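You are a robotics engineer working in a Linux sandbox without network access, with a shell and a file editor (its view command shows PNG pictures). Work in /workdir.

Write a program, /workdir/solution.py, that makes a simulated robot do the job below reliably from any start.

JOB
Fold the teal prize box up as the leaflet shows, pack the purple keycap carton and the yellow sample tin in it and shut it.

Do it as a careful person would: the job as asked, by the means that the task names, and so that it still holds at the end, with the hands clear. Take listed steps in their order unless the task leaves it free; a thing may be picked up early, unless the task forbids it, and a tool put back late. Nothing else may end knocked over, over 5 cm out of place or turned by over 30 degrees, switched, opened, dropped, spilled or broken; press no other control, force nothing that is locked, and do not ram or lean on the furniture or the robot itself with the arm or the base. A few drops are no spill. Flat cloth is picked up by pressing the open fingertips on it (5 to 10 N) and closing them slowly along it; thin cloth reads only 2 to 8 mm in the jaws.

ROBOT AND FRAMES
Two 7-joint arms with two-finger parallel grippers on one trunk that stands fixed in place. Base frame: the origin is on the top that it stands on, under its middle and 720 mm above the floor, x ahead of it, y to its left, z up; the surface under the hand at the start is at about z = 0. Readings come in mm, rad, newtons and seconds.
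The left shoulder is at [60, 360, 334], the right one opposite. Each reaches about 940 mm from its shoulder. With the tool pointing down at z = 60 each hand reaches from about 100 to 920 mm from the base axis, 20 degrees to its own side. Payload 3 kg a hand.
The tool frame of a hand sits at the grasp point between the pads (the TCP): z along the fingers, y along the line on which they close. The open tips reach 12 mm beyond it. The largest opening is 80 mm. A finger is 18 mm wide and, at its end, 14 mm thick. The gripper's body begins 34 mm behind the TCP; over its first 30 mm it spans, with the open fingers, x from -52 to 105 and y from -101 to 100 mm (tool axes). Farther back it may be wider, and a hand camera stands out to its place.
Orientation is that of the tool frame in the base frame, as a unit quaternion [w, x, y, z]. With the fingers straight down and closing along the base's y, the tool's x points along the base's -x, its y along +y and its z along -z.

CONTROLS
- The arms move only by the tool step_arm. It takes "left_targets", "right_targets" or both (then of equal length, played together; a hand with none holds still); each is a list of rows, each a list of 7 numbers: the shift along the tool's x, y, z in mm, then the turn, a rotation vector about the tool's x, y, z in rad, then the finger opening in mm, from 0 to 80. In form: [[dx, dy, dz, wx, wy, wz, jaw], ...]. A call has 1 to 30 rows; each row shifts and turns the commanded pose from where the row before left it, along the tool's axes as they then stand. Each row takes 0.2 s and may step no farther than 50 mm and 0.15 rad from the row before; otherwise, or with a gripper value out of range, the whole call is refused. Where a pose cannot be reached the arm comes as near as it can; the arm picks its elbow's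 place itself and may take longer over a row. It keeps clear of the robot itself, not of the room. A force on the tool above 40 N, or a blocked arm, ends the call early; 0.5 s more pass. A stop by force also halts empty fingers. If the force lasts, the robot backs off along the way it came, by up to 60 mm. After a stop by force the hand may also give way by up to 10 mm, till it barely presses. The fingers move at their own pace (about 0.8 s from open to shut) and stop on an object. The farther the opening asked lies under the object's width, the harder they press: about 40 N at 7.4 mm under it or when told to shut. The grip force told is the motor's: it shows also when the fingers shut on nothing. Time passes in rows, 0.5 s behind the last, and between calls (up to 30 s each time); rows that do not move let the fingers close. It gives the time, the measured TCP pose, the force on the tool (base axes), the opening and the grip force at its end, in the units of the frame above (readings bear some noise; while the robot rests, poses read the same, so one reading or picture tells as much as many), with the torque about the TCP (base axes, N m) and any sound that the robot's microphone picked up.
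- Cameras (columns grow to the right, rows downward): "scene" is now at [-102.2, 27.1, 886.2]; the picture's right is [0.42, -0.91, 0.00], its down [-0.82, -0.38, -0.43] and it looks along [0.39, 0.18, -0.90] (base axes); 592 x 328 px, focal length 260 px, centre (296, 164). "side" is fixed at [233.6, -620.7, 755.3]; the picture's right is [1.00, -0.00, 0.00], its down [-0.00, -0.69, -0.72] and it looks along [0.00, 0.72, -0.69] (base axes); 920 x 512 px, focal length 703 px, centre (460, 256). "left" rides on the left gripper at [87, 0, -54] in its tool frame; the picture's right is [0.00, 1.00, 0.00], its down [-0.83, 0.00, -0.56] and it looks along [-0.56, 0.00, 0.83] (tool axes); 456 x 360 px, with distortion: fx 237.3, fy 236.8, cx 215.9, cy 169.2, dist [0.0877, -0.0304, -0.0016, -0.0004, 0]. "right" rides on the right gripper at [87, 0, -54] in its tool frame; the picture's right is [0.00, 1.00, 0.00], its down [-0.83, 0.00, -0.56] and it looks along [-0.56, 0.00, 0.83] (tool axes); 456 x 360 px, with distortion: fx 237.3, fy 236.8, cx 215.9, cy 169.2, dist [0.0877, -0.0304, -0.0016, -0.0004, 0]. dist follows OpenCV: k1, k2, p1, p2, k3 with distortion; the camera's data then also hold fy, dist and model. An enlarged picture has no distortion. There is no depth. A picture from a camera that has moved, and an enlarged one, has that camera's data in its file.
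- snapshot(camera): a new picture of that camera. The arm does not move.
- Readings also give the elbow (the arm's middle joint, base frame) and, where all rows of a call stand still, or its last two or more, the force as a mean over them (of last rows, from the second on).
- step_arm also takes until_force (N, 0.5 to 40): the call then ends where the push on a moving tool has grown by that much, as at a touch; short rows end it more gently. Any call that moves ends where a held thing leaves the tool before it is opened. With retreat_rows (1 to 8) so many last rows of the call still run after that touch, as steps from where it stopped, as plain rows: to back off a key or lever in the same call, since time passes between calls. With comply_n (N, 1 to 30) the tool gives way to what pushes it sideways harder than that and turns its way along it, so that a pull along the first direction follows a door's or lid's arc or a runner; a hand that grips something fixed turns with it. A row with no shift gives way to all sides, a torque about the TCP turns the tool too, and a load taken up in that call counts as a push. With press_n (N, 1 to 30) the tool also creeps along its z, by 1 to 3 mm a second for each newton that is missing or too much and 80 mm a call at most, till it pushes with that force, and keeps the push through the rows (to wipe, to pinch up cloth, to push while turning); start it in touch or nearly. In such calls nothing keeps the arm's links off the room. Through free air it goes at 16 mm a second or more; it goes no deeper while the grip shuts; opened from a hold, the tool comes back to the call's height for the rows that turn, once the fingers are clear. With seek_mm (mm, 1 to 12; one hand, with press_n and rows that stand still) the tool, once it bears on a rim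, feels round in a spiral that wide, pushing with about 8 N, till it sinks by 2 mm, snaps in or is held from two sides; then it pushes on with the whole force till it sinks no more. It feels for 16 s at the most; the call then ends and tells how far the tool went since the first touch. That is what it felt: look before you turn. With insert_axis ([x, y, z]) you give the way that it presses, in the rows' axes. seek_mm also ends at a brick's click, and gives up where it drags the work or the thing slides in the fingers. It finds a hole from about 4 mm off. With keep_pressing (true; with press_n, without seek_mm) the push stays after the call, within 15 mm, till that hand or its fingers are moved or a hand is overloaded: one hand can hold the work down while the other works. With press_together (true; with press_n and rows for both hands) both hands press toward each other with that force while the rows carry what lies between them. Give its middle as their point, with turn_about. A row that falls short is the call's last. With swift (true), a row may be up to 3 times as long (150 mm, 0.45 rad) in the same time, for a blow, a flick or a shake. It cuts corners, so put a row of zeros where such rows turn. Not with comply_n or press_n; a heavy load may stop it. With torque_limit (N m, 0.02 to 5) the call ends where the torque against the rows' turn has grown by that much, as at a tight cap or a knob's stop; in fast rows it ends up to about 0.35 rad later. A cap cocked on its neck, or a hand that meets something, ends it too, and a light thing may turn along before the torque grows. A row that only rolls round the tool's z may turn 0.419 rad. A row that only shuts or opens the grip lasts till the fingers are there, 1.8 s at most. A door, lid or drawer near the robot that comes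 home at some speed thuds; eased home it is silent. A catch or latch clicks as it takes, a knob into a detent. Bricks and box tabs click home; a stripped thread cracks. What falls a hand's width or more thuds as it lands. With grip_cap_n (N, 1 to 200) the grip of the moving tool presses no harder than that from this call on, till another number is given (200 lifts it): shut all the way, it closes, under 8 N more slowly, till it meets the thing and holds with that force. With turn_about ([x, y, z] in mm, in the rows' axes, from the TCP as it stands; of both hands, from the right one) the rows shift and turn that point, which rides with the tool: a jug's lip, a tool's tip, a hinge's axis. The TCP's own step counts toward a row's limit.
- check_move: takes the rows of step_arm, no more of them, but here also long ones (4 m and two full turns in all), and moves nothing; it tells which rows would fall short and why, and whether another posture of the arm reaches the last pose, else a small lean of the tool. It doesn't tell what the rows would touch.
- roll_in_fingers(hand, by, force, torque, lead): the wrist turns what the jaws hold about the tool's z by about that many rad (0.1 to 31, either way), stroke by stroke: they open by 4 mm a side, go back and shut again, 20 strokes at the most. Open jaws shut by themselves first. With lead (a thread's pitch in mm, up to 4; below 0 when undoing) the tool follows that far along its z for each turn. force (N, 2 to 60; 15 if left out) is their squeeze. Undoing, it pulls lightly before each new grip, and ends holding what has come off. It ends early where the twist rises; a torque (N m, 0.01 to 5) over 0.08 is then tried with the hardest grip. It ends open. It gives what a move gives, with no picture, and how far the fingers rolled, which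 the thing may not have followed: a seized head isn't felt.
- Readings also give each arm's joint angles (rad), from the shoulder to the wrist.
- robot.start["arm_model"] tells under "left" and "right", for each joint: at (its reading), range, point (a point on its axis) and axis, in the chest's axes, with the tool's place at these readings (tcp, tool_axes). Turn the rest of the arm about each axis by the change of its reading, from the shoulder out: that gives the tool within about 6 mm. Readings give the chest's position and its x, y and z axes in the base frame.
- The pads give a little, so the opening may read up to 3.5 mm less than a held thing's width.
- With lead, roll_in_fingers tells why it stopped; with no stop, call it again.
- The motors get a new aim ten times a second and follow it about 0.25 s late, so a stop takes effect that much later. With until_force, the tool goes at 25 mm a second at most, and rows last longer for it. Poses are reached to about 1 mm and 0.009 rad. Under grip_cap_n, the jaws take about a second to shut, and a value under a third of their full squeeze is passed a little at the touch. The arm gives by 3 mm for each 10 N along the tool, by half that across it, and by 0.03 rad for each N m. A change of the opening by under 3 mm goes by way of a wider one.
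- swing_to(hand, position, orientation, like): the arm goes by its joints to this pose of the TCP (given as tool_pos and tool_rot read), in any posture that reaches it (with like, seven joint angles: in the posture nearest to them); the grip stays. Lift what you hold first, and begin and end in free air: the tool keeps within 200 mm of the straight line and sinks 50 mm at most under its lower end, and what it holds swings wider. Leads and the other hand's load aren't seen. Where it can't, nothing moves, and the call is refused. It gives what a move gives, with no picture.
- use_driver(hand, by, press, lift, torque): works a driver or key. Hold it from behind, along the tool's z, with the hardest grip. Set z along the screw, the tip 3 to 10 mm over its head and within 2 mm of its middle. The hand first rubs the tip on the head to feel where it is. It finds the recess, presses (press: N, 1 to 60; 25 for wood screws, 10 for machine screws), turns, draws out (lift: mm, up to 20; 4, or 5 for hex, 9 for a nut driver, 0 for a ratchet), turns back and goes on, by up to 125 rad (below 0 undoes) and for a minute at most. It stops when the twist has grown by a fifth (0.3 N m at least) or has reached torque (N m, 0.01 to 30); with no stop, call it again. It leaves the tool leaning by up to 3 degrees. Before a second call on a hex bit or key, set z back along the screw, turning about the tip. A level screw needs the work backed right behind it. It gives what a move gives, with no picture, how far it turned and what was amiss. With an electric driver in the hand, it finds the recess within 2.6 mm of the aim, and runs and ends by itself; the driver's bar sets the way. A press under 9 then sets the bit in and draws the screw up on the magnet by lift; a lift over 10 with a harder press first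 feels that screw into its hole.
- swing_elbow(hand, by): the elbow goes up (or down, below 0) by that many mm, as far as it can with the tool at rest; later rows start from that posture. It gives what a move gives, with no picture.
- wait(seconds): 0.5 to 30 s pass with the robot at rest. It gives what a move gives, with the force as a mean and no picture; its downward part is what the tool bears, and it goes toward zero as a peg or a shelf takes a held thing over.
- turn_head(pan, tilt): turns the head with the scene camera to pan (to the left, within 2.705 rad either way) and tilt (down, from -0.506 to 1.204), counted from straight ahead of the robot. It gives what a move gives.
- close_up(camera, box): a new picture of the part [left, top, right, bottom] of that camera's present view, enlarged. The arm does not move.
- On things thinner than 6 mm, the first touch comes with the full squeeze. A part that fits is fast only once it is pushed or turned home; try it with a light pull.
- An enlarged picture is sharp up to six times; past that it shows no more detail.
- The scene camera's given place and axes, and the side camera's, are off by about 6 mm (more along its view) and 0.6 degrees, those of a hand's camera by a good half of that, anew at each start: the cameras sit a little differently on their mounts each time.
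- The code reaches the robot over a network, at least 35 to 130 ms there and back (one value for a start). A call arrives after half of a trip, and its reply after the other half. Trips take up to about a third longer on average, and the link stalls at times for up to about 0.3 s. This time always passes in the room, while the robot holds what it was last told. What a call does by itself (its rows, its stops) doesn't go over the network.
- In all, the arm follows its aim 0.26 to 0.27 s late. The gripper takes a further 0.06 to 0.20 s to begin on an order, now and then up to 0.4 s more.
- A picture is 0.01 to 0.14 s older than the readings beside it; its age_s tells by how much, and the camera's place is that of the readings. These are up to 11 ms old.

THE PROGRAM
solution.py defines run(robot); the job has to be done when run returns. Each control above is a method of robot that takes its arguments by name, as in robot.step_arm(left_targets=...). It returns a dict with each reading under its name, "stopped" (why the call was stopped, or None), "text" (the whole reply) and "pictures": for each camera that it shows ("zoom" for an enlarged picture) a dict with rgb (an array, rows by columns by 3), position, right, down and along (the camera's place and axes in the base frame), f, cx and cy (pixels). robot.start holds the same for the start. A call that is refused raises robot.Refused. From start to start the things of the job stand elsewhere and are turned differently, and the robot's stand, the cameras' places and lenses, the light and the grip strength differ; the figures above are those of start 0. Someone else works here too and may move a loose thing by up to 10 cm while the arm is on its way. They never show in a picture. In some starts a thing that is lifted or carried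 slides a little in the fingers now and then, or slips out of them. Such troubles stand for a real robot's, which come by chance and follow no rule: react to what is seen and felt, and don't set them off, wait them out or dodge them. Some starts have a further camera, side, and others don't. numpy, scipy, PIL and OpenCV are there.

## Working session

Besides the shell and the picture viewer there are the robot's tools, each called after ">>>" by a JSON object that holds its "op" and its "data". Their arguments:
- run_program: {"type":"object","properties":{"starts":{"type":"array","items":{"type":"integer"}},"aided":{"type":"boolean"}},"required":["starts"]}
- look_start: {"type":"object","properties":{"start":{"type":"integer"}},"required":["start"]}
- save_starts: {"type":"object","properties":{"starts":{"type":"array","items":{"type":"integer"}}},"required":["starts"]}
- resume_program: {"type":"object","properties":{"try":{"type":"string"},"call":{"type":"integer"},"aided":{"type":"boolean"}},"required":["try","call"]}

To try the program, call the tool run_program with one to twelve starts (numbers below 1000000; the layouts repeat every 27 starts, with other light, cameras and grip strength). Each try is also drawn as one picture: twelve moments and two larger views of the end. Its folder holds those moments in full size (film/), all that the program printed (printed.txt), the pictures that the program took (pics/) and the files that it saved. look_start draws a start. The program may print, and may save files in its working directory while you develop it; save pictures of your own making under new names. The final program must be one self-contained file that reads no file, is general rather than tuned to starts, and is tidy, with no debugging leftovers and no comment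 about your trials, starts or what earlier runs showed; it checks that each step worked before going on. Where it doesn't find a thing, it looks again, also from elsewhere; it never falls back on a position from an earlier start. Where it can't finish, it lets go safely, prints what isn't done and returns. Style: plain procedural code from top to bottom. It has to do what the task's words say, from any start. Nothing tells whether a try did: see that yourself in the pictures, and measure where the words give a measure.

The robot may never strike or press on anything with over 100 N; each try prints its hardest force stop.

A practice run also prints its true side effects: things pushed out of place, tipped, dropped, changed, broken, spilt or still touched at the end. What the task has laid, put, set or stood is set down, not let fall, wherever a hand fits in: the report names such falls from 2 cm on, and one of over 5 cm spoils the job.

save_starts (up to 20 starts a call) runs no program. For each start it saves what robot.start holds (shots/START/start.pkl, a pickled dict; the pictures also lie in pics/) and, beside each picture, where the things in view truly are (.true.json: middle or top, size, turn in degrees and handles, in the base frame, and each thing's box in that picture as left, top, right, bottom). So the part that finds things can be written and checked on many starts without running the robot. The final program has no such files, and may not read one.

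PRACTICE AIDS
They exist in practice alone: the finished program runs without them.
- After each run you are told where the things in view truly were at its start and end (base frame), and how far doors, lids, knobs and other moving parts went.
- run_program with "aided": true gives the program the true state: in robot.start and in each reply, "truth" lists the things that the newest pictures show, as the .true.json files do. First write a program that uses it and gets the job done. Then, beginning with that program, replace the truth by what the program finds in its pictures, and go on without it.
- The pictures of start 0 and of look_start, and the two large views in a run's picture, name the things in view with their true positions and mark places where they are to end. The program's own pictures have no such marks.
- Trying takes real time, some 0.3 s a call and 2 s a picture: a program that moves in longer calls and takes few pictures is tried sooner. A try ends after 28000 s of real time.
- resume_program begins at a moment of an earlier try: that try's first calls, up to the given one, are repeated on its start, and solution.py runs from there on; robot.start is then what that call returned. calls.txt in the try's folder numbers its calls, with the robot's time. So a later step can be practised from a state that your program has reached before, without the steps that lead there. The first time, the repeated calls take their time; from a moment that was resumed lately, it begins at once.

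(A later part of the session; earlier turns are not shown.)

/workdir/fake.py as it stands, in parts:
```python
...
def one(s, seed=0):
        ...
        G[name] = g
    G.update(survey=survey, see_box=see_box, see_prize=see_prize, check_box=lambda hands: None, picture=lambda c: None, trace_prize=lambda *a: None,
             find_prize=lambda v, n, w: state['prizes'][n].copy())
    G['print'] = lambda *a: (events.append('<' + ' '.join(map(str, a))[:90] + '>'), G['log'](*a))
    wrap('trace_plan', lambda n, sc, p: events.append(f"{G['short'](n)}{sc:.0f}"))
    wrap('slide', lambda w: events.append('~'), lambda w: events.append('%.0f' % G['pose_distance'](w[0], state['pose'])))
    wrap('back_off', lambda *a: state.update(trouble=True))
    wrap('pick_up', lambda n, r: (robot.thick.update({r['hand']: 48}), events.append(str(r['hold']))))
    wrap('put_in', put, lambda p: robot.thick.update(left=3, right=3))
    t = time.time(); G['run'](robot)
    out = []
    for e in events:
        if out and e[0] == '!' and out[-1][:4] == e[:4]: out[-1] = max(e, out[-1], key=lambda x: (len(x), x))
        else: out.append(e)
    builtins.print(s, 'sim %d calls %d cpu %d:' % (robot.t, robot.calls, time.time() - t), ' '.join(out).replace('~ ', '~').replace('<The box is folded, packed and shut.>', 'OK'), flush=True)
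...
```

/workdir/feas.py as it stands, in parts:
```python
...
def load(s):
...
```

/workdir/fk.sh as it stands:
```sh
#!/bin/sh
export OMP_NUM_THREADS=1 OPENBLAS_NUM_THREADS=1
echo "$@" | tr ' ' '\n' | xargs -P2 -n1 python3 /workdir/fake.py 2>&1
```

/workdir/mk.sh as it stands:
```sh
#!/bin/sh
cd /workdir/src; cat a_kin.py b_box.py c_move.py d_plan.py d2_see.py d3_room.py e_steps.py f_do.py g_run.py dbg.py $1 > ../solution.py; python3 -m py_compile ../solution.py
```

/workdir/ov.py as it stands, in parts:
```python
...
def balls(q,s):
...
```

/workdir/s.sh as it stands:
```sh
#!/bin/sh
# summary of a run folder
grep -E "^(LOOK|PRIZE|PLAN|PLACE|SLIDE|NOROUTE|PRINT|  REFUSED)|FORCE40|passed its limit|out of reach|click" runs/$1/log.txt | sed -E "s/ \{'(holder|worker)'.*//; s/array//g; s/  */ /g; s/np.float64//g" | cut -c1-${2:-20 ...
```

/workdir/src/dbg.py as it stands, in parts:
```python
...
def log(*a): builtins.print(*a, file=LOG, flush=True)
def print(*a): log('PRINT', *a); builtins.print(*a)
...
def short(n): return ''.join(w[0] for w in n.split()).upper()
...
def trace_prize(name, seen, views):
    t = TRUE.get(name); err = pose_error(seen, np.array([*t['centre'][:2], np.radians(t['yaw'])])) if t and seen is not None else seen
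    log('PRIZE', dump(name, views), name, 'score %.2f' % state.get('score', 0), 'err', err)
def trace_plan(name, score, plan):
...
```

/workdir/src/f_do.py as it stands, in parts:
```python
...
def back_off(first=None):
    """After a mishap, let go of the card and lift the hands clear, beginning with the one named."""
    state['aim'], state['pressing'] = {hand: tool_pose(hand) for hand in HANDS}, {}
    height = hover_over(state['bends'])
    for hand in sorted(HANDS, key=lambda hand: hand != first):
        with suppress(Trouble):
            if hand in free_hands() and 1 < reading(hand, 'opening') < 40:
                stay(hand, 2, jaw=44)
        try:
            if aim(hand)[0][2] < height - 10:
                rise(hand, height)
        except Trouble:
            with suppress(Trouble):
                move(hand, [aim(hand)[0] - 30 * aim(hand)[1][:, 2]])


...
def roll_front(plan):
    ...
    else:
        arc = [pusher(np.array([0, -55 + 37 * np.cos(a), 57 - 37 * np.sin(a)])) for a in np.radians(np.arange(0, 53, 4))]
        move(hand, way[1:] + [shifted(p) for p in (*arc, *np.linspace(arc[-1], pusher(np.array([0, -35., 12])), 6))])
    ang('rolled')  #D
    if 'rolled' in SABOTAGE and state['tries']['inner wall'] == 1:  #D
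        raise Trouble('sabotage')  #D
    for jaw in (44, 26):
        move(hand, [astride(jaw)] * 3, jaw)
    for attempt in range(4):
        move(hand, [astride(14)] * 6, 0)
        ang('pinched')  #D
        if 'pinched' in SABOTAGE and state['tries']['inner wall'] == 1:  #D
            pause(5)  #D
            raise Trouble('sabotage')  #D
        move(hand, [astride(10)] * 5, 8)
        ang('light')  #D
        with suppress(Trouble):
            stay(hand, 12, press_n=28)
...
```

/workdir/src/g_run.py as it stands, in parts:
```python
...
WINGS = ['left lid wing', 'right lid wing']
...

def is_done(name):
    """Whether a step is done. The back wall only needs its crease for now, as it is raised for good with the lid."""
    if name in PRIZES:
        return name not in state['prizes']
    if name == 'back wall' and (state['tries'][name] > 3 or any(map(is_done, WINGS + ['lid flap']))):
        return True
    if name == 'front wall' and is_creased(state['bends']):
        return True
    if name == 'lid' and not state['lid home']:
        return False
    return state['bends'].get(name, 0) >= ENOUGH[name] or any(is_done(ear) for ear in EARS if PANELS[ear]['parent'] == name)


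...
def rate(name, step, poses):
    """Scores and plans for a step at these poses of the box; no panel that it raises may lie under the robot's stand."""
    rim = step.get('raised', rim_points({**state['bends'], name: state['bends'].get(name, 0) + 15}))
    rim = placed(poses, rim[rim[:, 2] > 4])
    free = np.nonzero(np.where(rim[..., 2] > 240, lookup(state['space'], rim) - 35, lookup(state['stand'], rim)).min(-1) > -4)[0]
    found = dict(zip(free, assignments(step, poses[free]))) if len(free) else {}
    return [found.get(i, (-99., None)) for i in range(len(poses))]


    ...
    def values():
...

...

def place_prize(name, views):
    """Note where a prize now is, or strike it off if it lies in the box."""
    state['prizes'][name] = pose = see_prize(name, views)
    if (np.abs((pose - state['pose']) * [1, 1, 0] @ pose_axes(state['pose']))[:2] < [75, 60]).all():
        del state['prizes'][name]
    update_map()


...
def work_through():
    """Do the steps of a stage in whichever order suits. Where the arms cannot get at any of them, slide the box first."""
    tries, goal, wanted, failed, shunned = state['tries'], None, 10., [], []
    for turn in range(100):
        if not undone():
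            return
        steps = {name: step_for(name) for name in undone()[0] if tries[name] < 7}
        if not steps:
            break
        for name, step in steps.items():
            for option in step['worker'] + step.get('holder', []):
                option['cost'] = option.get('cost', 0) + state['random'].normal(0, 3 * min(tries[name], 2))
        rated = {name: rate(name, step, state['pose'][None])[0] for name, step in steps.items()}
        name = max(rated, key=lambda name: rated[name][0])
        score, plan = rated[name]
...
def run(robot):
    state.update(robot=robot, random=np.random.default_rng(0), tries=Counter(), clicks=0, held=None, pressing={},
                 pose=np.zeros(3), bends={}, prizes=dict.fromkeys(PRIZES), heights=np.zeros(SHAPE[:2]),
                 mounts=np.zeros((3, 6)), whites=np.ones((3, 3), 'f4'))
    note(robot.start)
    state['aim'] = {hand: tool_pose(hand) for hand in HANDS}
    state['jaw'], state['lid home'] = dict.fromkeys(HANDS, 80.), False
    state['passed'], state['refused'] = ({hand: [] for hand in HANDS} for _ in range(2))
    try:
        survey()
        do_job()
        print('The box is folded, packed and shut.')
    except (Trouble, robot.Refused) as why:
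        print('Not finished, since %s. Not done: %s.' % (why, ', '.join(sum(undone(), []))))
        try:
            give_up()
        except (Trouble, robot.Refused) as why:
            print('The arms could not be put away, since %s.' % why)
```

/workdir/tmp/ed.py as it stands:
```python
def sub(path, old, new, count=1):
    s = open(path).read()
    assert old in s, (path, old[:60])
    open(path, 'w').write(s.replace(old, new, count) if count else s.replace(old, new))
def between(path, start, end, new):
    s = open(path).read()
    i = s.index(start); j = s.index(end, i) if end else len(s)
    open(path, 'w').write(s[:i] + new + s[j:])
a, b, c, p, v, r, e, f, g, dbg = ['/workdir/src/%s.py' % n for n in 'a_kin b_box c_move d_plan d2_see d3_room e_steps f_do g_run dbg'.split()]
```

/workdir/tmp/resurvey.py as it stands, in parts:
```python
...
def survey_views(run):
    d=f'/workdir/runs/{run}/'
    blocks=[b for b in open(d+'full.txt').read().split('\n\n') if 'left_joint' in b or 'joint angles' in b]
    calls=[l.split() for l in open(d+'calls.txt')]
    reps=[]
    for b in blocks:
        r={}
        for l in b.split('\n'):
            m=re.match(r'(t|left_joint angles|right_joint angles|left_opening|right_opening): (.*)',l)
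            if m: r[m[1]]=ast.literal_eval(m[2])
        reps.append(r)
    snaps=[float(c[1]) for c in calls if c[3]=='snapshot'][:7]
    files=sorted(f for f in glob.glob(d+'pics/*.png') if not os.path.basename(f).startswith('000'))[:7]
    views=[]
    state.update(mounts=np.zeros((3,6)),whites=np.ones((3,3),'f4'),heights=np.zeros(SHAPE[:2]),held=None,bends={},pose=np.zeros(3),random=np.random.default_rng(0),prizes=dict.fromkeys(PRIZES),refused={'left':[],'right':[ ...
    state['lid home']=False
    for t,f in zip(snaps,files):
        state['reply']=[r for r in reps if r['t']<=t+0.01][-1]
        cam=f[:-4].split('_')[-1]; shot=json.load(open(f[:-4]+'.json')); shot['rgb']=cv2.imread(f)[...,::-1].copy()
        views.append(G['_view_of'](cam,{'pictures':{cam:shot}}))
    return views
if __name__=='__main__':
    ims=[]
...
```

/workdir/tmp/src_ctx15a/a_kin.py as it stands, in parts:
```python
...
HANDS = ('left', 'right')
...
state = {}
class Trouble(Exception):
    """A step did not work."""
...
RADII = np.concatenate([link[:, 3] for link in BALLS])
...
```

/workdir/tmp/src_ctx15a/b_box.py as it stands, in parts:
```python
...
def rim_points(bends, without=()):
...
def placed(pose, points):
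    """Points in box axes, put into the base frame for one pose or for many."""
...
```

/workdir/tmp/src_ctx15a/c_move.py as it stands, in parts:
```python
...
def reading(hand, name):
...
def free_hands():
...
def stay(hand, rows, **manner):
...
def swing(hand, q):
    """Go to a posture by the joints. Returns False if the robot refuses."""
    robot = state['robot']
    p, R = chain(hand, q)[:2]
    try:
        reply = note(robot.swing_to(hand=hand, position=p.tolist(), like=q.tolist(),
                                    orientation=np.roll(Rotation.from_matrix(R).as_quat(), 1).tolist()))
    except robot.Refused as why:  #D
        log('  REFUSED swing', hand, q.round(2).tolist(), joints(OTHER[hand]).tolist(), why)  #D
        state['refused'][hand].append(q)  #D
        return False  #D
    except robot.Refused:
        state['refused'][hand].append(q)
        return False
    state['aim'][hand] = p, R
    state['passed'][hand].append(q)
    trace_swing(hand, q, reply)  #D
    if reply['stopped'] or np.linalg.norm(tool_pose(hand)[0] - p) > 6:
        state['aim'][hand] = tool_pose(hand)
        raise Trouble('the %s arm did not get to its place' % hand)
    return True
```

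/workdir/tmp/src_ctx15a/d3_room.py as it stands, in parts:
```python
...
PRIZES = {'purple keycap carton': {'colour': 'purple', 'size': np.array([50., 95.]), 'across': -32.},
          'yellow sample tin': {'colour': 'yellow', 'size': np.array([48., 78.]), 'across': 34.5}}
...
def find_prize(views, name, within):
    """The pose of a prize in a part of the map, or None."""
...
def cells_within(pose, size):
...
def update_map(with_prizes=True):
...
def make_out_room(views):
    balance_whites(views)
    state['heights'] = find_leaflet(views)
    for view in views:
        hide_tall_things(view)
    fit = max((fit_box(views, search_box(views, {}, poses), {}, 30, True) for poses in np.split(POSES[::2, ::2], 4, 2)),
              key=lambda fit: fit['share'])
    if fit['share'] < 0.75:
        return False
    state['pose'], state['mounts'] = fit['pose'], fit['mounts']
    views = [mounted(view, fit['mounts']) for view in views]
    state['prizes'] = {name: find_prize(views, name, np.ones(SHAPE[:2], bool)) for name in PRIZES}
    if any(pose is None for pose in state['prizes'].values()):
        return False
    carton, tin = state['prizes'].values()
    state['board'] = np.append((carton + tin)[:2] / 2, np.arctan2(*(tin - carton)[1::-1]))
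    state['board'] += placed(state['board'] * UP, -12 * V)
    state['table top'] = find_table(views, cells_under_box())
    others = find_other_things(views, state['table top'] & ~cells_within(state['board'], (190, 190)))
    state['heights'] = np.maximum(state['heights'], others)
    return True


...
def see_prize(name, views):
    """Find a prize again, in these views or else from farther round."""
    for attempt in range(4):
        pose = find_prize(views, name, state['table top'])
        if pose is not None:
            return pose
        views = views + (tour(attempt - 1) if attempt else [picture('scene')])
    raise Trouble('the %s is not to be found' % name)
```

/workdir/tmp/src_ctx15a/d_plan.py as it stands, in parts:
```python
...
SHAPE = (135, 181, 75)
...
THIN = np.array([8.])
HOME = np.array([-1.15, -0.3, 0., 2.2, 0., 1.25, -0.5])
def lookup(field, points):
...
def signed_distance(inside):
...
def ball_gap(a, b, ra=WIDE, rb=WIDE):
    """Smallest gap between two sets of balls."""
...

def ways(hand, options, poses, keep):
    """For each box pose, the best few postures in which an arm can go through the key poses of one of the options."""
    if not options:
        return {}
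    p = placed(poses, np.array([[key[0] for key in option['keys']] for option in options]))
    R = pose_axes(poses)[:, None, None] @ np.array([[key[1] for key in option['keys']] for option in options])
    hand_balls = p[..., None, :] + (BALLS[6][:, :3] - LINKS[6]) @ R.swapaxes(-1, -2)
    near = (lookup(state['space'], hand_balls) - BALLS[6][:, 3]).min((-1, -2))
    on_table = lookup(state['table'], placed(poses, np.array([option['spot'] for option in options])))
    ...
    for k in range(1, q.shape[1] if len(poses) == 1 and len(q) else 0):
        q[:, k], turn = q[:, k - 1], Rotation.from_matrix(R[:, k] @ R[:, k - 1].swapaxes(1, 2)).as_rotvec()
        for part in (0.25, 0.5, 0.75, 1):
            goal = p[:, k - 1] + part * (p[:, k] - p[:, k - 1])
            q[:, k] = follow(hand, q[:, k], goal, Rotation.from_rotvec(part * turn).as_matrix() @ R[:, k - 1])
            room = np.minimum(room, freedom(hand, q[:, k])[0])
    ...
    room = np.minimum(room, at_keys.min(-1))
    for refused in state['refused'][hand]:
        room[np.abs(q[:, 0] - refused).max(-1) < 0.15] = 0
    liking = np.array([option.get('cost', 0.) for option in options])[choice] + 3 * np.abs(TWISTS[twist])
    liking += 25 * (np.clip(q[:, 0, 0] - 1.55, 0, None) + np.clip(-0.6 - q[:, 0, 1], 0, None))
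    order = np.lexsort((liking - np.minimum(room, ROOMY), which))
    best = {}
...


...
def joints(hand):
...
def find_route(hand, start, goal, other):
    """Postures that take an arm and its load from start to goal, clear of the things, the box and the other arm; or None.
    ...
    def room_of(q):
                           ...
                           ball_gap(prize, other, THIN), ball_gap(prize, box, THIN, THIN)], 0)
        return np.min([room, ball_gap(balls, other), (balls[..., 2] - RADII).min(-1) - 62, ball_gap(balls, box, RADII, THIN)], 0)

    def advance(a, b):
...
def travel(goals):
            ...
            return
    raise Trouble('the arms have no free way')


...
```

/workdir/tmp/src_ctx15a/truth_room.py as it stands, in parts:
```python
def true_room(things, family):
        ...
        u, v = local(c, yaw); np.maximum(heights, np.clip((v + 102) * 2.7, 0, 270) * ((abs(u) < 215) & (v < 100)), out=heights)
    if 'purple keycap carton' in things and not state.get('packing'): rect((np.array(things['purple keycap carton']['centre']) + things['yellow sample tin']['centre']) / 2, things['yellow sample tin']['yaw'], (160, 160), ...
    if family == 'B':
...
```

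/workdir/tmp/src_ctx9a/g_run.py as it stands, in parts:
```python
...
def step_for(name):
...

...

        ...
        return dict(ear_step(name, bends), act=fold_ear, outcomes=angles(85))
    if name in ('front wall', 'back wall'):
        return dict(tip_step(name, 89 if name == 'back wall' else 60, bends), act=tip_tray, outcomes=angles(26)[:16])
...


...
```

```bash
cd /workdir; cp -r src tmp/src_ctx16a; cat > tmp/e16.py <<'EOF'
from ed import *
# prizes: the carton is looked for beside the tin, and never on other things
sub(r, """    state['prizes'] = {name: find_prize(views, name, np.ones(SHAPE[:2], bool)) for name in PRIZES}
    if any(pose is None for pose in state['prizes'].values()):
        return False
    carton, tin = state['prizes'].values()
""", """    tin = find_prize(views, 'yellow sample tin', np.ones(SHAPE[:2], bool))
    carton = None if tin is None else find_prize(views, 'purple keycap carton', cells_within(tin, (380, 300)))
    if carton is None:
        return False
    state['prizes'] = dict(zip(PRIZES, (carton, tin)))
""")
sub(r, """        pose = find_prize(views, name, state['table top'])
""", """        pose = find_prize(views, name, state['table top'] & (state['ground'] > 0))
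""")
sub(g, """                place_prize(name, views)
    work_through()""", """                with suppress(Trouble):
                    place_prize(name, views)
    work_through()""")
# back wall: keep trying
sub(g, """    if name == 'back wall' and (state['tries'][name] > 3 or any(map(is_done, WINGS + ['lid flap']))):
""", """    if name == 'back wall' and any(map(is_done, WINGS + ['lid flap'])):
""")
sub(g, """if tries[name] < 7}""", """if tries[name] < (12 if name.endswith(('front wall', 'back wall')) else 7)}""")
sub(g, """name.endswith(('front wall', 'back wall'))""", """name in ('front wall', 'back wall')""")
# free way ahead of the lid
sub(g, """    \"\"\"Scores and plans for a step at these poses of the box; no panel that it raises may lie under the robot's stand.\"\"\"
""", """    \"\"\"Scores and plans for a step at these poses of the box.

    No panel that it raises may lie under the robot's stand. If it pushes the lid along the table, the way there should be free.
    \"\"\"
""")
sub(g, """    return [found.get(i, (-99., None)) for i in range(len(poses))]
""", """    end = rim_points(state['bends'] | {'back wall': 0.})[:, 1].max()
    ahead = np.array([[(u, end + v, 0) for u in range(-68, 69, 34)] for v in np.linspace(0.2, 1, 5) * LID_TRAVEL.get(name, 0)])
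    blocked = (lookup(state['ground'], placed(poses, ahead)).min(-1) < 0).sum(-1) * (name in LID_TRAVEL)
    return [(found[i][0] - 4 * blocked[i], found[i][1]) if i in found else (-99., None) for i in range(len(poses))]
""")
sub(g, """

def is_done(name):""", """LID_TRAVEL = {**dict.fromkeys(WINGS + ['lid flap'], 22), 'back wall': 70}


def is_done(name):""")
# let go of whatever the fingers squeeze
sub(f, """            if hand in free_hands() and 1 < reading(hand, 'opening') < 40:
                stay(hand, 2, jaw=44)
""", """            opening = reading(hand, 'opening')
            if hand in free_hands() and (1 < opening < 40 or opening > state['jaw'][hand] + 2):
                stay(hand, 3, jaw=np.clip(opening + 20, 44, 80))
""")
# refused swings are not tried again
sub(c, """        state['refused'][hand].append(q)  #D
        return False  #D
    except robot.Refused:
        state['refused'][hand].append(q)
        return False
""", """        state['refused'][hand].extend(np.linspace(joints(hand), q, 5)[2:])  #D
        return False  #D
    except robot.Refused:
        state['refused'][hand].extend(np.linspace(joints(hand), q, 5)[2:])
        return False
""")
sub(p, """    for refused in state['refused'][hand]:
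        room[np.abs(q[:, 0] - refused).max(-1) < 0.15] = 0
""", """    room[from_refused(hand, q[:, 0]) < 0.15] = 0
""")
sub(p, """    order = np.lexsort((liking""", """    for missed in state['missed'][hand]:
        liking += 12 * (np.abs(q[:, 0] - missed).max(-1) < 0.4)
    order = np.lexsort((liking""")
sub(p, """def ways(hand, options, poses, keep):""", """def from_refused(hand, q):
    \"\"\"How far postures are from the swings that the robot has refused.\"\"\"
    return np.abs(q[..., None, :] - np.reshape(state['refused'][hand], (-1, 7))).max(-1).min(-1, initial=9.)


def ways(hand, options, poses, keep):""")
sub(p, """        return np.min([room, ball_gap(balls, other), (balls[..., 2] - RADII).min(-1) - 62, ball_gap(balls, box, RADII, THIN)], 0)
""", """        return np.min([room, ball_gap(balls, other), (balls[..., 2] - RADII).min(-1) - 62, ball_gap(balls, box, RADII, THIN),
                       np.maximum(100 * from_refused(hand, q) - 10, 0)], 0)
""")
sub(p, """    for attempt in range(4):
        now = {hand""", """    for attempt in range(6):
        now = {hand""")
sub(p, """    raise Trouble('the arms have no free way')""", """    for hand, q in goals.items():
        state['missed'][hand].append(q)
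    raise Trouble('the arms have no free way')""")
sub(g, """    state['passed'], state['refused'] = ({hand: [] for hand in HANDS} for _ in range(2))
""", """    state['passed'], state['refused'], state['missed'] = ({hand: [] for hand in HANDS} for _ in range(3))
""")
EOF
PYTHONPATH=tmp python3 tmp/e16.py && ./mk.sh && sed -i "s/refused={'left':\[\],'right':\[\]}/refused={'left':[],'right':[]},missed={'left':[],'right':[]},passed={'left':[],'right':[]}/" tmp/resurvey.py && nproc && cat > tmp/sv_all.py <<'EOF'
import sys
runs=sys.argv[1:]; sys.argv=sys.argv[:1]
exec(open('/workdir/tmp/resurvey.py').read().split("if __name__")[0])
for run in runs:
    try:
        views=survey_views(run); ok=make_out_room(views)
        tr={}
        for f in sorted(glob.glob(f'/workdir/runs/{run}/look*.pkl'))[:3]:
            for n,t in pickle.load(open(f,'rb'))['true'].items(): tr.setdefault(n,t)
        err={n[:3]:(p[:2]-tr[n]['centre'][:2]).round().tolist() if n in tr and p is not None else p for n,p in state['prizes'].items()}
        tin=state['prizes']['yellow sample tin']
        tee=[round(float(np.linalg.norm(tin[:2]-t['centre'][:2]))) for n,t in tr.items() if 'purple t-' in n]
        print(run,ok,err,'tee',tee,'score %.2f'%state['score'],flush=True)
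    except Exception as e: print(run,'ERR',repr(e))
EOF
export OMP_NUM_THREADS=1 OPENBLAS_NUM_THREADS=1; time (ls runs | grep -E "^08[1-5]" | xargs -P2 -n18 python3 tmp/sv_all.py)
```

```text
2
081_start27 True {'pur': [-1.0, 2.0], 'yel': [1.0, 2.0]} tee [] score 2.17
084_start43 True {'pur': [1.0, 2.0], 'yel': [0.0, 1.0]} tee [935] score 1.67
081_start28 True {'pur': [1.0, -3.0], 'yel': [-3.0, 7.0]} tee [940] score 0.54
084_start44 True {'pur': [1.0, 2.0], 'yel': [0.0, -1.0]} tee [] score 1.70
081_start33 True {'pur': [-0.0, 2.0], 'yel': [-1.0, -1.0]} tee [] score 2.21
084_start45 True {'pur': [4.0, -1.0], 'yel': [-3.0, 4.0]} tee [939] score 0.53
081_start39 True {'pur': [2.0, 1.0], 'yel': [-2.0, 0.0]} tee [835] score 1.24
084_start48 True {'pur': [0.0, 2.0], 'yel': [-0.0, -0.0]} tee [] score 2.04
081_start62 True {'pur': [2.0, -1.0], 'yel': [-4.0, 1.0]} tee [833] score 1.11
084_start51 True {'pur': [1.0, 2.0], 'yel': [-2.0, 2.0]} tee [775] score 1.42
081_start64 True {'pur': [1.0, 1.0], 'yel': [-4.0, 0.0]} tee [916] score 1.00
084_start53 True {'pur': [4.0, 0.0], 'yel': [-2.0, 4.0]} tee [901] score 0.72
082_start29 True {'pur': [0.0, 1.0], 'yel': [3.0, -2.0]} tee [] score 1.06
085_start35 True {'pur': [3.0, -0.0], 'yel': [-5.0, 1.0]} tee [833] score 0.90
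082_start32 True {'pur': [2.0, 2.0], 'yel': [-0.0, -0.0]} tee [827] score 1.39
085_start37 True {'pur': [2.0, -3.0], 'yel': [-1.0, -2.0]} tee [914] score 1.14
082_start39 True {'pur': [2.0, 1.0], 'yel': [-2.0, 4.0]} tee [839] score 1.27
085_start38 True {'pur': [0.0, -1.0], 'yel': [1.0, -0.0]} tee [] score 1.86
082_start43 True {'pur': [-1.0, 1.0], 'yel': [-0.0, 1.0]} tee [935] score 1.73
085_start40 True {'pur': [0.0, -1.0], 'yel': [-2.0, -1.0]} tee [881] score 1.48
082_start50 True {'pur': [2.0, 0.0], 'yel': [-3.0, 4.0]} tee [889] score 0.45
085_start45 True {'pur': [1.0, -0.0], 'yel': [-3.0, 1.0]} tee [936] score 0.55
082_start52 True {'pur': [1.0, -4.0], 'yel': [-1.0, -1.0]} tee [820] score 1.08
085_start53 True {'pur': [4.0, 2.0], 'yel': [-5.0, 3.0]} tee [908] score 0.69
083_start41 True {'pur': [-2.0, 2.0], 'yel': [-1.0, 1.0]} tee [691] score 1.97
085_start54 True {'pur': [1.0, -1.0], 'yel': [1.0, -1.0]} tee [] score 2.42
083_start43 True {'pur': [-0.0, 0.0], 'yel': [1.0, -0.0]} tee [933] score 1.66
085_start55 True {'pur': [2.0, 0.0], 'yel': [-1.0, 7.0]} tee [940] score 0.44
084_start30 True {'pur': [2.0, -1.0], 'yel': [1.0, 0.0]} tee [] score 2.00
085_start56 True {'pur': [-2.0, -0.0], 'yel': [0.0, 0.0]} tee [] score 1.44
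084_start36 True {'pur': [3.0, 0.0], 'yel': [-4.0, 1.0]} tee [885] score 1.47
085_start59 True {'pur': [2.0, -1.0], 'yel': [-3.0, -0.0]} tee [827] score 1.18
084_start41 True {'pur': [-1.0, 0.0], 'yel': [-2.0, 1.0]} tee [692] score 1.91
085_start61 True {'pur': [-5.0, -2.0], 'yel': [-6.0, -0.0]} tee [932] score 1.52
084_start42 True {'pur': [0.0, -2.0], 'yel': [-3.0, -0.0]} tee [841] score 1.44
085_start63 True {'pur': [-2.0, 0.0], 'yel': [-3.0, 0.0]} tee [884] score 1.56
real	1m18.007s
user	2m31.511s
sys	0m0.822s
```

```bash
cd /workdir; cat > tmp/e16b.py <<'EOF'
from ed import *
sub(r, "state['table top'] & (state['ground'] > 0))", "state['table top'] & (state['heights'] == 0))")
sub(p, """ball_gap(balls, box, RADII, THIN),
                       np.maximum(100 * from_refused(hand, q) - 10, 0)], 0)""", """ball_gap(balls, box, RADII, THIN),
                       70 * from_refused(hand, q)], 0)""")
EOF
PYTHONPATH=tmp python3 tmp/e16b.py && ./mk.sh && cat > tmp/t_route.py <<'EOF'
import glob,time
exec(open('/workdir/tmp/draw.py').read())
f=sorted(glob.glob('/workdir/runs/085_start61/route*.pkl'))[-1]
case,st=pickle.load(open(f,'rb'))
state.update(st,held=None,random=np.random.default_rng(0),**{k:{'left':[],'right':[]} for k in ('refused','missed','passed')}); update_map()
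q0=case[2]; way=np.array([0.95,-0.17,1.58,1.67,-0.28,0.93,-0.25])
np.set_printoptions(precision=2)
for k in range(3):
    t=time.time(); r=find_route('left',q0,HOME,HOME); print(k,time.time()-t,'\n',r)
    state['refused']['left'].extend(np.linspace(q0,way if k==0 or r is None else r[1],5)[2:])
print(state['prizes'])
EOF
python3 tmp/t_route.py; time ./fk.sh 13 26 0 19 20 6 7 3
```

```text
0 3.1939585208892822 
 None
1 2.9946954250335693 
 None
2 2.8672852516174316 
 None
{'yellow sample tin': array([ -0.75, 198.5 ,   1.96])}
26 sim 1598 calls 838 cpu 49: LS7 ~290 RS21 RFE21 ~147 LFE21 RBE20 LBE18 ~166 FW19 ~119 IW20 ~177 BW20 ~222 LF22 RLW17 ~375 LLW21 ~46 PKC19 (10, 14, 0) YST21 (-20, -14, 0) ~372 L15 L15 L7 L4 L-6 L-16 L-18 <Looking again, since a step would not work.> <Looking again, since a step would not work.> <Not finished, since a step would not work. Not done: lid.>
13 sim 1599 calls 839 cpu 62: LS15 ~126 RS15 ~177 LBE20 LFE19 RFE19 ~100 RBE17 FW12 ~107 IW21 ~176 BW18 ~433 RLW21 ~348 LF22 LLW19 !arms-5 ~185 PKC22 (0, 0, 0) YST17 (0, 26, 0) ~129 L14 L13 L12 L7 L-14 L-21 L-24 <Looking again, since a step would not work.> <Looking again, since a step would not work.> <Not finished, since a step would not work. Not done: lid.>
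0 sim 1515 calls 808 cpu 52: LS10 ~281 RS21 RFE15 ~231 LBE22 LFE21 ~467 RBE15 ~500 FW12 ~172 IW21 BW21 ~182 LF15 ~535 ~80 RLW13 ~72 LLW18 ~206 PKC22 (0, 0, 0) YST22 (0, 0, 0) ~294 L21 L18 L15 L1 L-5 L-12 L-18 <Looking again, since a step would not work.> <Looking again, since a step would not work.> <Not finished, since a step would not work. Not done: lid.>
19 sim 1563 calls 832 cpu 46: LS14 ~150 RS17 ~246 LFE22 LBE19 ~466 RBE13 ~295 RFE21 ~154 FW18 ~56 IW19 ~197 BW17 LF17 ~46 RLW15 ~78 ~4 LLW19 ~412 PKC20 (0, 0, 0) YST22 (0, 0, 0) ~230 L20 L20 L15 L6 L-1 L-14 L-26 <Looking again, since a step would not work.> <Looking again, since a step would not work.> <Not finished, since a step would not work. Not done: lid.>
6 sim 1689 calls 896 cpu 118: ~213 LS15 ~98 RS19 ~256 LFE22 LBE22 RBE19 ~559 RFE19 ~562 FW19 IW19 BW17 ~144 LF16 ~219 LLW19 ~345 ~38 ~<sliding the box: the arms have no free way> ~33 ~5 ~27 RLW12 ~<sliding the box: no hand can take hold of the box to slide it> ~<sliding the box: no hand can take hold of the box to slide it> ~<sliding the box: no hand can take hold of the box to slide it> ~<sliding the box: no hand can take hold of the box to slide it> ~<sliding the box: no hand can take hold of the box to slide it> ~<sliding the box: no hand can take hold of the box to slide it> ~<sliding the box: no hand can take hold of the box to slide it> ~<sliding the box: no hand can take hold of the box to slide it> ~<sliding the box: no hand can take hold of the box to slide it> ~<sliding the box: no hand can take hold of the box to slide it> ~<sliding the box: no hand can take hold of the box to slide it> ~37 ~338 PKC22 (0, 0, 0) YST22 (0, 0, 0) ~206 L19 L20 L11 L-3 L-3 L-12 L-20 <Looking again, since a step would not work.> <Looking again, since a step would not work.>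 <Not finished, since a step would not work. Not done: lid.>
20 sim 1735 calls 917 cpu 166: ~153 LS12 ~128 RS14 ~223 LFE22 LBE20 ~560 RFE20 RBE12 ~599 FW15 IW11 BW21 ~116 LF16 ~104 LLW9 ~361 ~10 ~34 ~34 ~7 ~27 RLW8 ~<sliding the box: no hand can take hold of the box to slide it> ~<sliding the box: no hand can take hold of the box to slide it> ~<sliding the box: no hand can take hold of the box to slide it> ~<sliding the box: no hand can take hold of the box to slide it> ~<sliding the box: no hand can take hold of the box to slide it> ~<sliding the box: no hand can take hold of the box to slide it> ~<sliding the box: no hand can take hold of the box to slide it> ~<sliding the box: no hand can take hold of the box to slide it> ~<sliding the box: no hand can take hold of the box to slide it> ~<sliding the box: no hand can take hold of the box to slide it> ~<sliding the box: no hand can take hold of the box to slide it> ~37 ~555 PKC22 (0, 0, 0) YST22 (0, 0, 0) ~418 L18 L17 L11 L7 L-6 L-14 L-18 <Looking again, since a step would not work.> <Looking again, since a step would not work.> <Not finished, since a step would not work. Not done: lid.>
7 sim 1732 calls 903 cpu 73: ~94 LS12 ~120 RS19 RBE14 ~130 LFE20 LBE15 ~86 RFE19 ~272 FW14 ~56 IW12 ~111 BW22 LLW12 ~158 RLW15 !arms-7 ~150 LF20 PKC22 (10, 14, 0) YST22 (-45, -26, 13) YST23 (0, 0, 0) ~56 L16 L20 L15 L8 L-7 L-6 L-13 <Looking again, since a step would not work.> <Looking again, since a step would not work.> <Not finished, since a step would not work. Not done: lid.>
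3 sim 1491 calls 791 cpu 39: ~113 LS13 ~165 RS21 LFE22 RFE21 ~220 LBE22 RBE20 FW19 IW18 BW21 LLW13 ~154 LF22 ~186 RLW20 ~213 PKC22 (0, 0, 0) YST22 (0, 0, 0) ~278 L20 L22 L19 L12 L6 L-7 L-14 <Looking again, since a step would not work.> <Looking again, since a step would not work.> <Not finished, since a step would not work. Not done: lid.>
real	5m10.048s
user	9m37.731s
sys	0m26.652s
```

```bash
cd /workdir; sed -i "s/    wrap('put_in', put/    wrap('shut_lid', None, lambda p: state.update({'lid home': True}))\n    wrap('put_in', put/" fake.py; cat > tmp/t_gap.py <<'EOF'
import glob,re
exec(open('/workdir/tmp/draw.py').read())
for run in sorted(glob.glob('/workdir/runs/07[5-9]*')+glob.glob('/workdir/runs/08*')):
    try: L=open(run+'/log.txt').read().split('\n')
    except: continue
    out=[]
    for i,l in enumerate(L):
        m=re.match(r'PLAN (\w+ lid wing|lid flap|back wall) ',l)
        if not m: continue
        n=[x.split()[1] for x in L[i:i+40] if x.startswith('LOOK')]
        if not n: continue
        d=pickle.load(open(run+'/look%03d.pkl'%int(n[0]),'rb')); h=d['heights'].astype(float)
        end=rim_points(d['bends']|{'back wall':0.})[:,1].max()
        vs=np.arange(-20,90,2.)
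        pts=placed(d['pose'],np.array([[(u,end+v,0) for u in range(-68,69,34)] for v in vs]))
        hit=lookup(signed_distance(h>0),pts).min(-1)<0
        if hit.any():
            k=hit.argmax(); tall=lookup(ndimage.maximum_filter(h,17),pts[k]).max()>110
            if vs[k]<(70 if 'back' in m[1] else 25): out.append('%s:%d%s'%(short(m[1]),vs[k],'L' if tall else 't'))
    if out: print(run.split('/')[-1],int(run.split('start')[1])%27,*out)
EOF
python3 tmp/t_gap.py; grep -hE "^(PLAN|PLACE|SLIDE|NOROUTE)" tmp/fake/log6.txt | cut -c1-110 | sed -n '/back wall/,/purple/p'
```

```text
075_start1 1 BW:50t
076_start28 1 BW:50t RLW:10L LLW:10L
076_start34 7 BW:20t RLW:14t LLW:18t
077_start60 6 BW:62L
077_start65 11 BW:46L
077_start67 13 BW:32t RLW:-2L LLW:-2L
078_start49 22 BW:28t RLW:20L LLW:18L
078_start62 8 LLW:-8L
078_start67 13 RLW:18L LLW:16L
081_start28 1 BW:26t BW:10t RLW:14t
081_start33 6 BW:62L
081_start39 12 LLW:12L RLW:12L
081_start62 8 BW:50t
081_start64 10 RLW:20L LLW:8L
082_start43 16 BW:52t RLW:10L
082_start50 23 RLW:16L LLW:16L
082_start52 25 LLW:10L RLW:10L
083_start41 14 BW:22t LLW:24L RLW:24L
083_start43 16 RLW:6L
084_start36 9 LLW:-2L RLW:-2L
084_start41 14 BW:30t
084_start42 15 BW:50t
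084_start43 16 BW:24t LLW:24t RLW:10L
084_start44 17 BW:56L
084_start51 24 RLW:8L LLW:8L
085_start35 8 BW:50t RLW:18L
085_start40 13 BW:34t RLW:-6L
085_start45 18 BW:32t
085_start53 26 BW:38t BW:6t BW:6t LLW:20L
085_start59 5 LLW:18L RLW:18L
PLAN back wall 17 t 605.200000000004 [302.4 162.5 141.1] {'worker': ('left', array([  0., 130.,   0.]), array(
PLACE [360. 300. 140.] score 15 effort 285 room 20 free 830 good 28
SLIDE left left side 7 [360. 300. 140.]
PLAN lid flap 16 t 652.6000000000083 [360.7 297.6 140. ] {'holder': ('left', array([  0., 174.,   3.]), array(
PLACE [ 260.  380. -170.] score 15 effort 585 room 5 free 881 good 22
SLIDE right left side 7 [260. 380. 190.]
PLAN left lid wing 19 t 728.8000000000154 [ 260.9  381.4 -170.8] {'holder': ('right', array([ 41., 216.,   3.]
PLACE [240. 120. -50.] score 16 effort 5482 room 20 free 1098 good 6
SLIDE right left side 19 [  60.  135. -130.]
SLIDE right left side 2 [  44.8  138.9 -120.1]
SLIDE right front wall 2 [  42.   140.4 -109.9]
NOROUTE right [[-1.15, -0.3, 0.0, 2.2, 0.0, 1.25, -0.5], [-0.26, -0.89, 1.95, 2.16, 1.11, 0.94, -0.04], [-1.15
NOROUTE right [[-1.15, -0.3, 0.0, 2.2, 0.0, 1.25, -0.5], [-0.26, -0.89, 1.95, 2.16, 1.11, 0.94, -0.04], [-1.15
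NOROUTE right [[-1.15, -0.3, 0.0, 2.2, 0.0, 1.25, -0.5], [-0.26, -0.89, 1.95, 2.16, 1.11, 0.94, -0.04], [-1.15
PLACE [240. 120. -50.] score 16 effort 1610 room 20 free 1098 good 7
SLIDE right front wall 2 [  40.9  140.4 -109.8]
SLIDE right front wall 2 [  40.7  139.8 -107.1]
PLACE [260.  80. -40.] score 16 effort 1520 room 4 free 1098 good 13
SLIDE right front wall 2 [ 44.5 144.6 -99.1]
NOROUTE right [[-1.15, -0.3, 0.0, 2.2, 0.0, 1.25, -0.5], [-0.2, -0.84, 1.96, 2.22, 1.08, 0.89, -0.24], [-1.15,
PLAN right lid wing 12 t 929.9000000000286 [ 44.6 148.6 -99. ] {'holder': ('left', array([-45., 246.,   3.]), 
PLACE [180.  20. -40.] score 22 effort 850 room 20 free 1358 good 35
PLACE [180.  20. -20.] score 21 effort 886 room 25 free 1358 good 21
PLACE [380. 200.  10.] score 22 effort 1077 room 16 free 1358 good 19
PLACE [220.  40. -30.] score 22 effort 876 room 9 free 1358 good 13
PLACE [380. 220. -50.] score 17 effort 964 room 13 free 1358 good 8
PLACE [180. -20. -30.] score 16 effort 900 room 13 free 1358 good 10
PLACE [200. -20. -10.] score 18 effort 963 room 12 free 1358 good 5
PLACE [360. 200. -70.] score 15 effort 932 room 10 free 1358 good 7
PLACE [380. 200.  30.] score 22 effort 1134 room 15 free 1358 good 155
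PLACE [220. -60.  30.] score 22 effort 1186 room 9 free 1358 good 142
PLACE [ 360.  240. -110.] score 21 effort 1111 room 7 free 1358 good 7
PLACE [220.  40. -10.] score 22 effort 1010 room 5 free 1358 good 143
SLIDE left front wall 2 [ 58.3 156.7 -89.1]
SLIDE right right side 9 [220.  40. -10.]
PLAN purple keycap carton 22 t 1065.9000000000372 [221.6  41.7  -9.9] {'worker': ('left', array([0., 0., 0.]),
```

```bash
cd /workdir; sed -i "s/LID_TRAVEL = {\*\*dict.fromkeys(WINGS + \['lid flap'\], 22), 'back wall': 70}/LID_TRAVEL = {**dict.fromkeys(WINGS + ['lid flap'], 6), 'back wall': 36}/" src/g_run.py; grep -n LID_TRAVEL src/g_run.py; ./mk.sh; time ./fk.sh 6 20 13 26
```

```text
11:LID_TRAVEL = {**dict.fromkeys(WINGS + ['lid flap'], 6), 'back wall': 36}
67:    ahead = np.array([[(u, end + v, 0) for u in range(-68, 69, 34)] for v in np.linspace(0.2, 1, 5) * LID_TRAVEL.get(name, 0)])
68:    blocked = (lookup(state['ground'], placed(poses, ahead)).min(-1) < 0).sum(-1) * (name in LID_TRAVEL)
6 sim 1222 calls 624 cpu 133: ~213 LS15 ~98 RS19 ~256 LFE22 LBE22 RBE19 ~559 RFE19 ~562 FW19 IW19 BW21 ~144 LF16 ~219 LLW19 ~345 ~38 ~<sliding the box: the arms have no free way> ~33 RLW7 ~30 ~<sliding the box: no hand can take hold of the box to slide it> ~<sliding the box: no hand can take hold of the box to slide it> ~<sliding the box: no hand can take hold of the box to slide it> ~<sliding the box: no hand can take hold of the box to slide it> ~<sliding the box: no hand can take hold of the box to slide it> ~<sliding the box: no hand can take hold of the box to slide it> ~<sliding the box: no hand can take hold of the box to slide it> ~<sliding the box: no hand can take hold of the box to slide it> ~<sliding the box: no hand can take hold of the box to slide it> ~<sliding the box: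 no hand can take hold of the box to slide it> ~<sliding the box: no hand can take hold of the box to slide it> ~<sliding the box: no hand can take hold of the box to slide it> ~<sliding the box: no hand can take hold of the box to slide it> ~<sliding the box: no hand can take hold of the box to slide it> ~<sliding the box: no hand can take hold of the box to slide it> ~<sliding the box: no hand can take hold of the box to slide it> ~<sliding the box: no hand can take hold of the box to slide it> ~39 ~313 PKC22 (0, 0, 0) YST22 (0, 0, 0) ~231 L18 OK
20 sim 1233 calls 634 cpu 160: ~153 LS12 ~128 RS14 ~223 LFE22 LBE20 ~560 RFE20 RBE12 ~599 FW15 IW11 BW21 ~116 LF16 ~135 LLW11 ~323 ~10 ~34 ~34 ~7 RLW11 ~26 ~<sliding the box: no hand can take hold of the box to slide it> ~<sliding the box: no hand can take hold of the box to slide it> ~<sliding the box: no hand can take hold of the box to slide it> ~<sliding the box: no hand can take hold of the box to slide it> ~<sliding the box: no hand can take hold of the box to slide it> ~<sliding the box: no hand can take hold of the box to slide it> ~<sliding the box: no hand can take hold of the box to slide it> ~<sliding the box: no hand can take hold of the box to slide it> ~<sliding the box: no hand can take hold of the box to slide it> ~40 ~593 PKC22 (0, 0, 0) YST20 (0, 0, 0) ~432 L16 OK
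13 sim 1051 calls 535 cpu 48: LS15 ~126 RS15 ~177 LBE20 LFE19 RFE19 ~100 RBE17 FW12 ~107 IW21 BW16 ~356 RLW18 LLW13 ~376 LF22 ~178 PKC22 (0, 0, 0) YST12 (0, 26, 0) ~123 L12 OK
26 sim 1072 calls 543 cpu 40: LS7 ~290 RS21 RFE21 ~147 LFE21 RBE20 LBE18 ~166 FW19 ~119 IW20 BW12 RLW21 ~115 LF22 ~363 LLW21 ~53 PKC16 (10, 14, 0) YST21 (-20, -14, 0) ~375 L16 OK
real	3m22.411s
user	5m57.401s
sys	0m21.996s
```

```bash
cd /workdir; sed "s/LID_TRAVEL = .*/LID_TRAVEL = {'back wall': 36}/" solution.py > tmp/sol_nopen.py; grep -hE "^(PLAN|PLACE|SLIDE|NOROUTE)" tmp/fake/log20.txt | cut -c1-100 | sed -n '/back wall/,/purple/p' | head -22; for r in $(ls runs | grep -E "start(6|33|60|20|47)$" | tail -5); do echo $r; ./s.sh $r 100 | grep -E "^(PLAN|PLACE|SLIDE)" | sed -n '/back wall/,/purple/p'; done; time SOL=/workdir/tmp/sol_nopen.py ./fk.sh 6 20 | cut -c1-400
```

```text
PLAN back wall 21 t 588.9000000000038 [302.4 202.5 151.1] {'worker': ('left', array([  0., 130.,   0
PLACE [360. 300. 140.] score 15 effort 159 room 13 free 646 good 11
SLIDE left left side 6 [360. 300. 140.]
PLAN lid flap 16 t 640.700000000008 [360.7 297.6 140. ] {'holder': ('left', array([  0., 174.,   3.]
PLACE [260. 240. 160.] score 11 effort 165 room 17 free 724 good 17
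SLIDE right left side 6 [260. 240. 160.]
PLAN left lid wing 11 t 718.6000000000149 [260.9 241.4 159.2] {'holder': ('left', array([ 63., 186.,
PLACE [220. -40.   0.] score 14 effort 3776 room 10 free 921 good 4
SLIDE right left side 11 [ 80. 125. 230.]
SLIDE right left side 2 [  74.8  126.4 -127.6]
SLIDE right left side 2 [  59.5  137.3 -119.3]
SLIDE right front wall 2 [  43.8  139.3 -109.7]
SLIDE right front wall 2 [  41.4  139.5 -107.1]
PLAN right lid wing 11 t 897.8000000000274 [  38.8  138.2 -106.5] {'holder': ('right', array([-45., 
PLACE [180.  20. -30.] score 22 effort 1379 room 20 free 1158 good 47
SLIDE right front wall 2 [ 44.7 145.6 -99.1]
PLACE [220.  40. -10.] score 22 effort 918 room 21 free 1158 good 40
PLACE [220.   0.   0.] score 22 effort 938 room 20 free 1158 good 30
PLACE [220. -40.  10.] score 22 effort 998 room 20 free 1158 good 18
PLACE [220. -20.  40.] score 22 effort 1073 room 20 free 1158 good 14
PLACE [380. 220.  30.] score 21 effort 1351 room 5 free 1158 good 5
PLACE [220. -60.  30.] score 22 effort 1102 room 10 free 1158 good 7
060_start20
075_start20
PLAN back wall 21 t 830.5 [360.7 238.5 119.7]
PLACE [360. 300. 140.] score 15 effort 139 room 12 free 675 good 22
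SLIDE left left side 5 [360. 300. 140.]
PLAN lid flap 14 t 909.9 [360.7 297.7 139.8]
PLACE [340. 220. 140.] score 9 effort 187 room 5 free 764 good 16
SLIDE left left side 7 [340. 220. 140.]
PLAN right lid wing 9 t 1032.8 [340.1 218.6 139.8]
076_start47
PLAN back wall 21 t 758.6 [277.7 180. 150.3]
PLACE [280. 260. 150.] score 13 effort 1329 room 25 free 615 good 53
SLIDE right left side 7 [280. 260. 150.]
PLAN left lid wing 13 t 848.1 [278.3 259.1 150.3]
PLAN back wall 19 t 918.9 [278.5 258.8 149.9]
PLACE [400. 280. 140.] score 18 effort 187 room 7 free 855 good 22
SLIDE left left side 6 [400. 280. 140.]
PLAN lid flap 18 t 974.2 [399.3 280.3 139.9]
PLACE [220. -20. 0.] score 14 effort 3681 room 26 free 976 good 50
SLIDE right left side 17 [ 65. 135. 240.]
SLIDE right front wall 2 [ 65.8 138.7 -110. ]
SLIDE right front wall 2 [ 66.3 139.7 -107.5]
PLACE [240. 140. -30.] score 10 effort 1386 room 37 free 974 good 50
SLIDE right right side 12 [240. 140. -30.]
PLAN right lid wing 10 t 1248.8 [239.6 139.8 -29.9]
PLACE [180. 20. -30.] score 22 effort 143 room 20 free 1172 good 44
SLIDE left right side 7 [180. 20. -30.]
PLAN purple keycap carton 22 t 1350.2 [179.6 20.4 -30. ]
077_start60
PLAN back wall 21 t 673.3 [297.5 162.1 139.1]
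PLACE [340. 320. 150.] score 15 effort 524 room 13 free 790 good 32
SLIDE left left side 9 [340. 320. 150.]
PLAN lid flap 14 t 745.3 [336.6 316.1 150.1]
PLACE [240. 120. -50.] score 18 effort 6132 room 20 free 846 good 2
SLIDE left left side 20 [275. 180. 292.5]
SLIDE left right side 4 [240. 120. -50.]
PLAN right lid wing 13 t 879.1 [240.2 120.8 -50.1]
PLAN right lid wing 16 t 894.3 [240.4 121.3 -50.2]
PLACE [240. 160. -70.] score 21 effort 79 room 20 free 1040 good 5
SLIDE left right side 3 [240. 160. -70.]
PLAN left lid wing 18 t 989.4 [239.6 160.5 -69.7]
PLACE [200. 20. -20.] score 22 effort 251 room 21 free 1314 good 20
SLIDE left right side 8 [200. 20. -20.]
PLAN purple keycap carton 22 t 1086.7 [198.4 22.9 -20.1]
081_start33
PLAN back wall 21 t 658.5 [299.3 159.7 138.9]
PLACE [360. 300. 140.] score 15 effort 303 room 20 free 835 good 23
SLIDE left left side 7 [360. 300. 140.]
PLAN lid flap 13 t 728.7 [360. 299. 139.8]
PLACE [ 260. 380. -170.] score 19 effort 583 room 5 free 902 good 8
SLIDE right left side 7 [260. 380. 190.]
PLAN left lid wing 19 t 832.0 [ 260.2 380.1 -170.2]
PLAN right lid wing 11 t 905.1 [ 256.6 380.2 -169.9]
PLACE [360. 300. 140.] score 22 effort 562 room 20 free 1378 good 196
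SLIDE right left side 8 [ 360. 300. -220.]
PLAN purple keycap carton 22 t 1003.2 [362.1 299.7 139.6]
6 sim 1080 calls 553 cpu 66: ~213 LS15 ~98 RS19 ~256 LFE22 LBE22 RBE19 ~559 RFE19 ~562 FW19 IW19 BW21 ~144 LF16 ~203 LLW17 RLW13 ~202 PKC22 (0, 0, 0) ~105 YST22 (0, 0, 0) ~265 L13 OK
20 sim 1080 calls 552 cpu 99: ~153 LS12 ~128 RS14 ~223 LFE22 LBE20 ~560 RFE20 RBE12 ~599 FW15 IW11 BW21 ~116 LF16 ~247 LLW19 RLW11 ~246 PKC22 (0, 0, 0) ~94 YST21 (0, 0, 0) ~302 L19 OK
real	1m39.854s
user	2m35.462s
sys	0m9.558s
```

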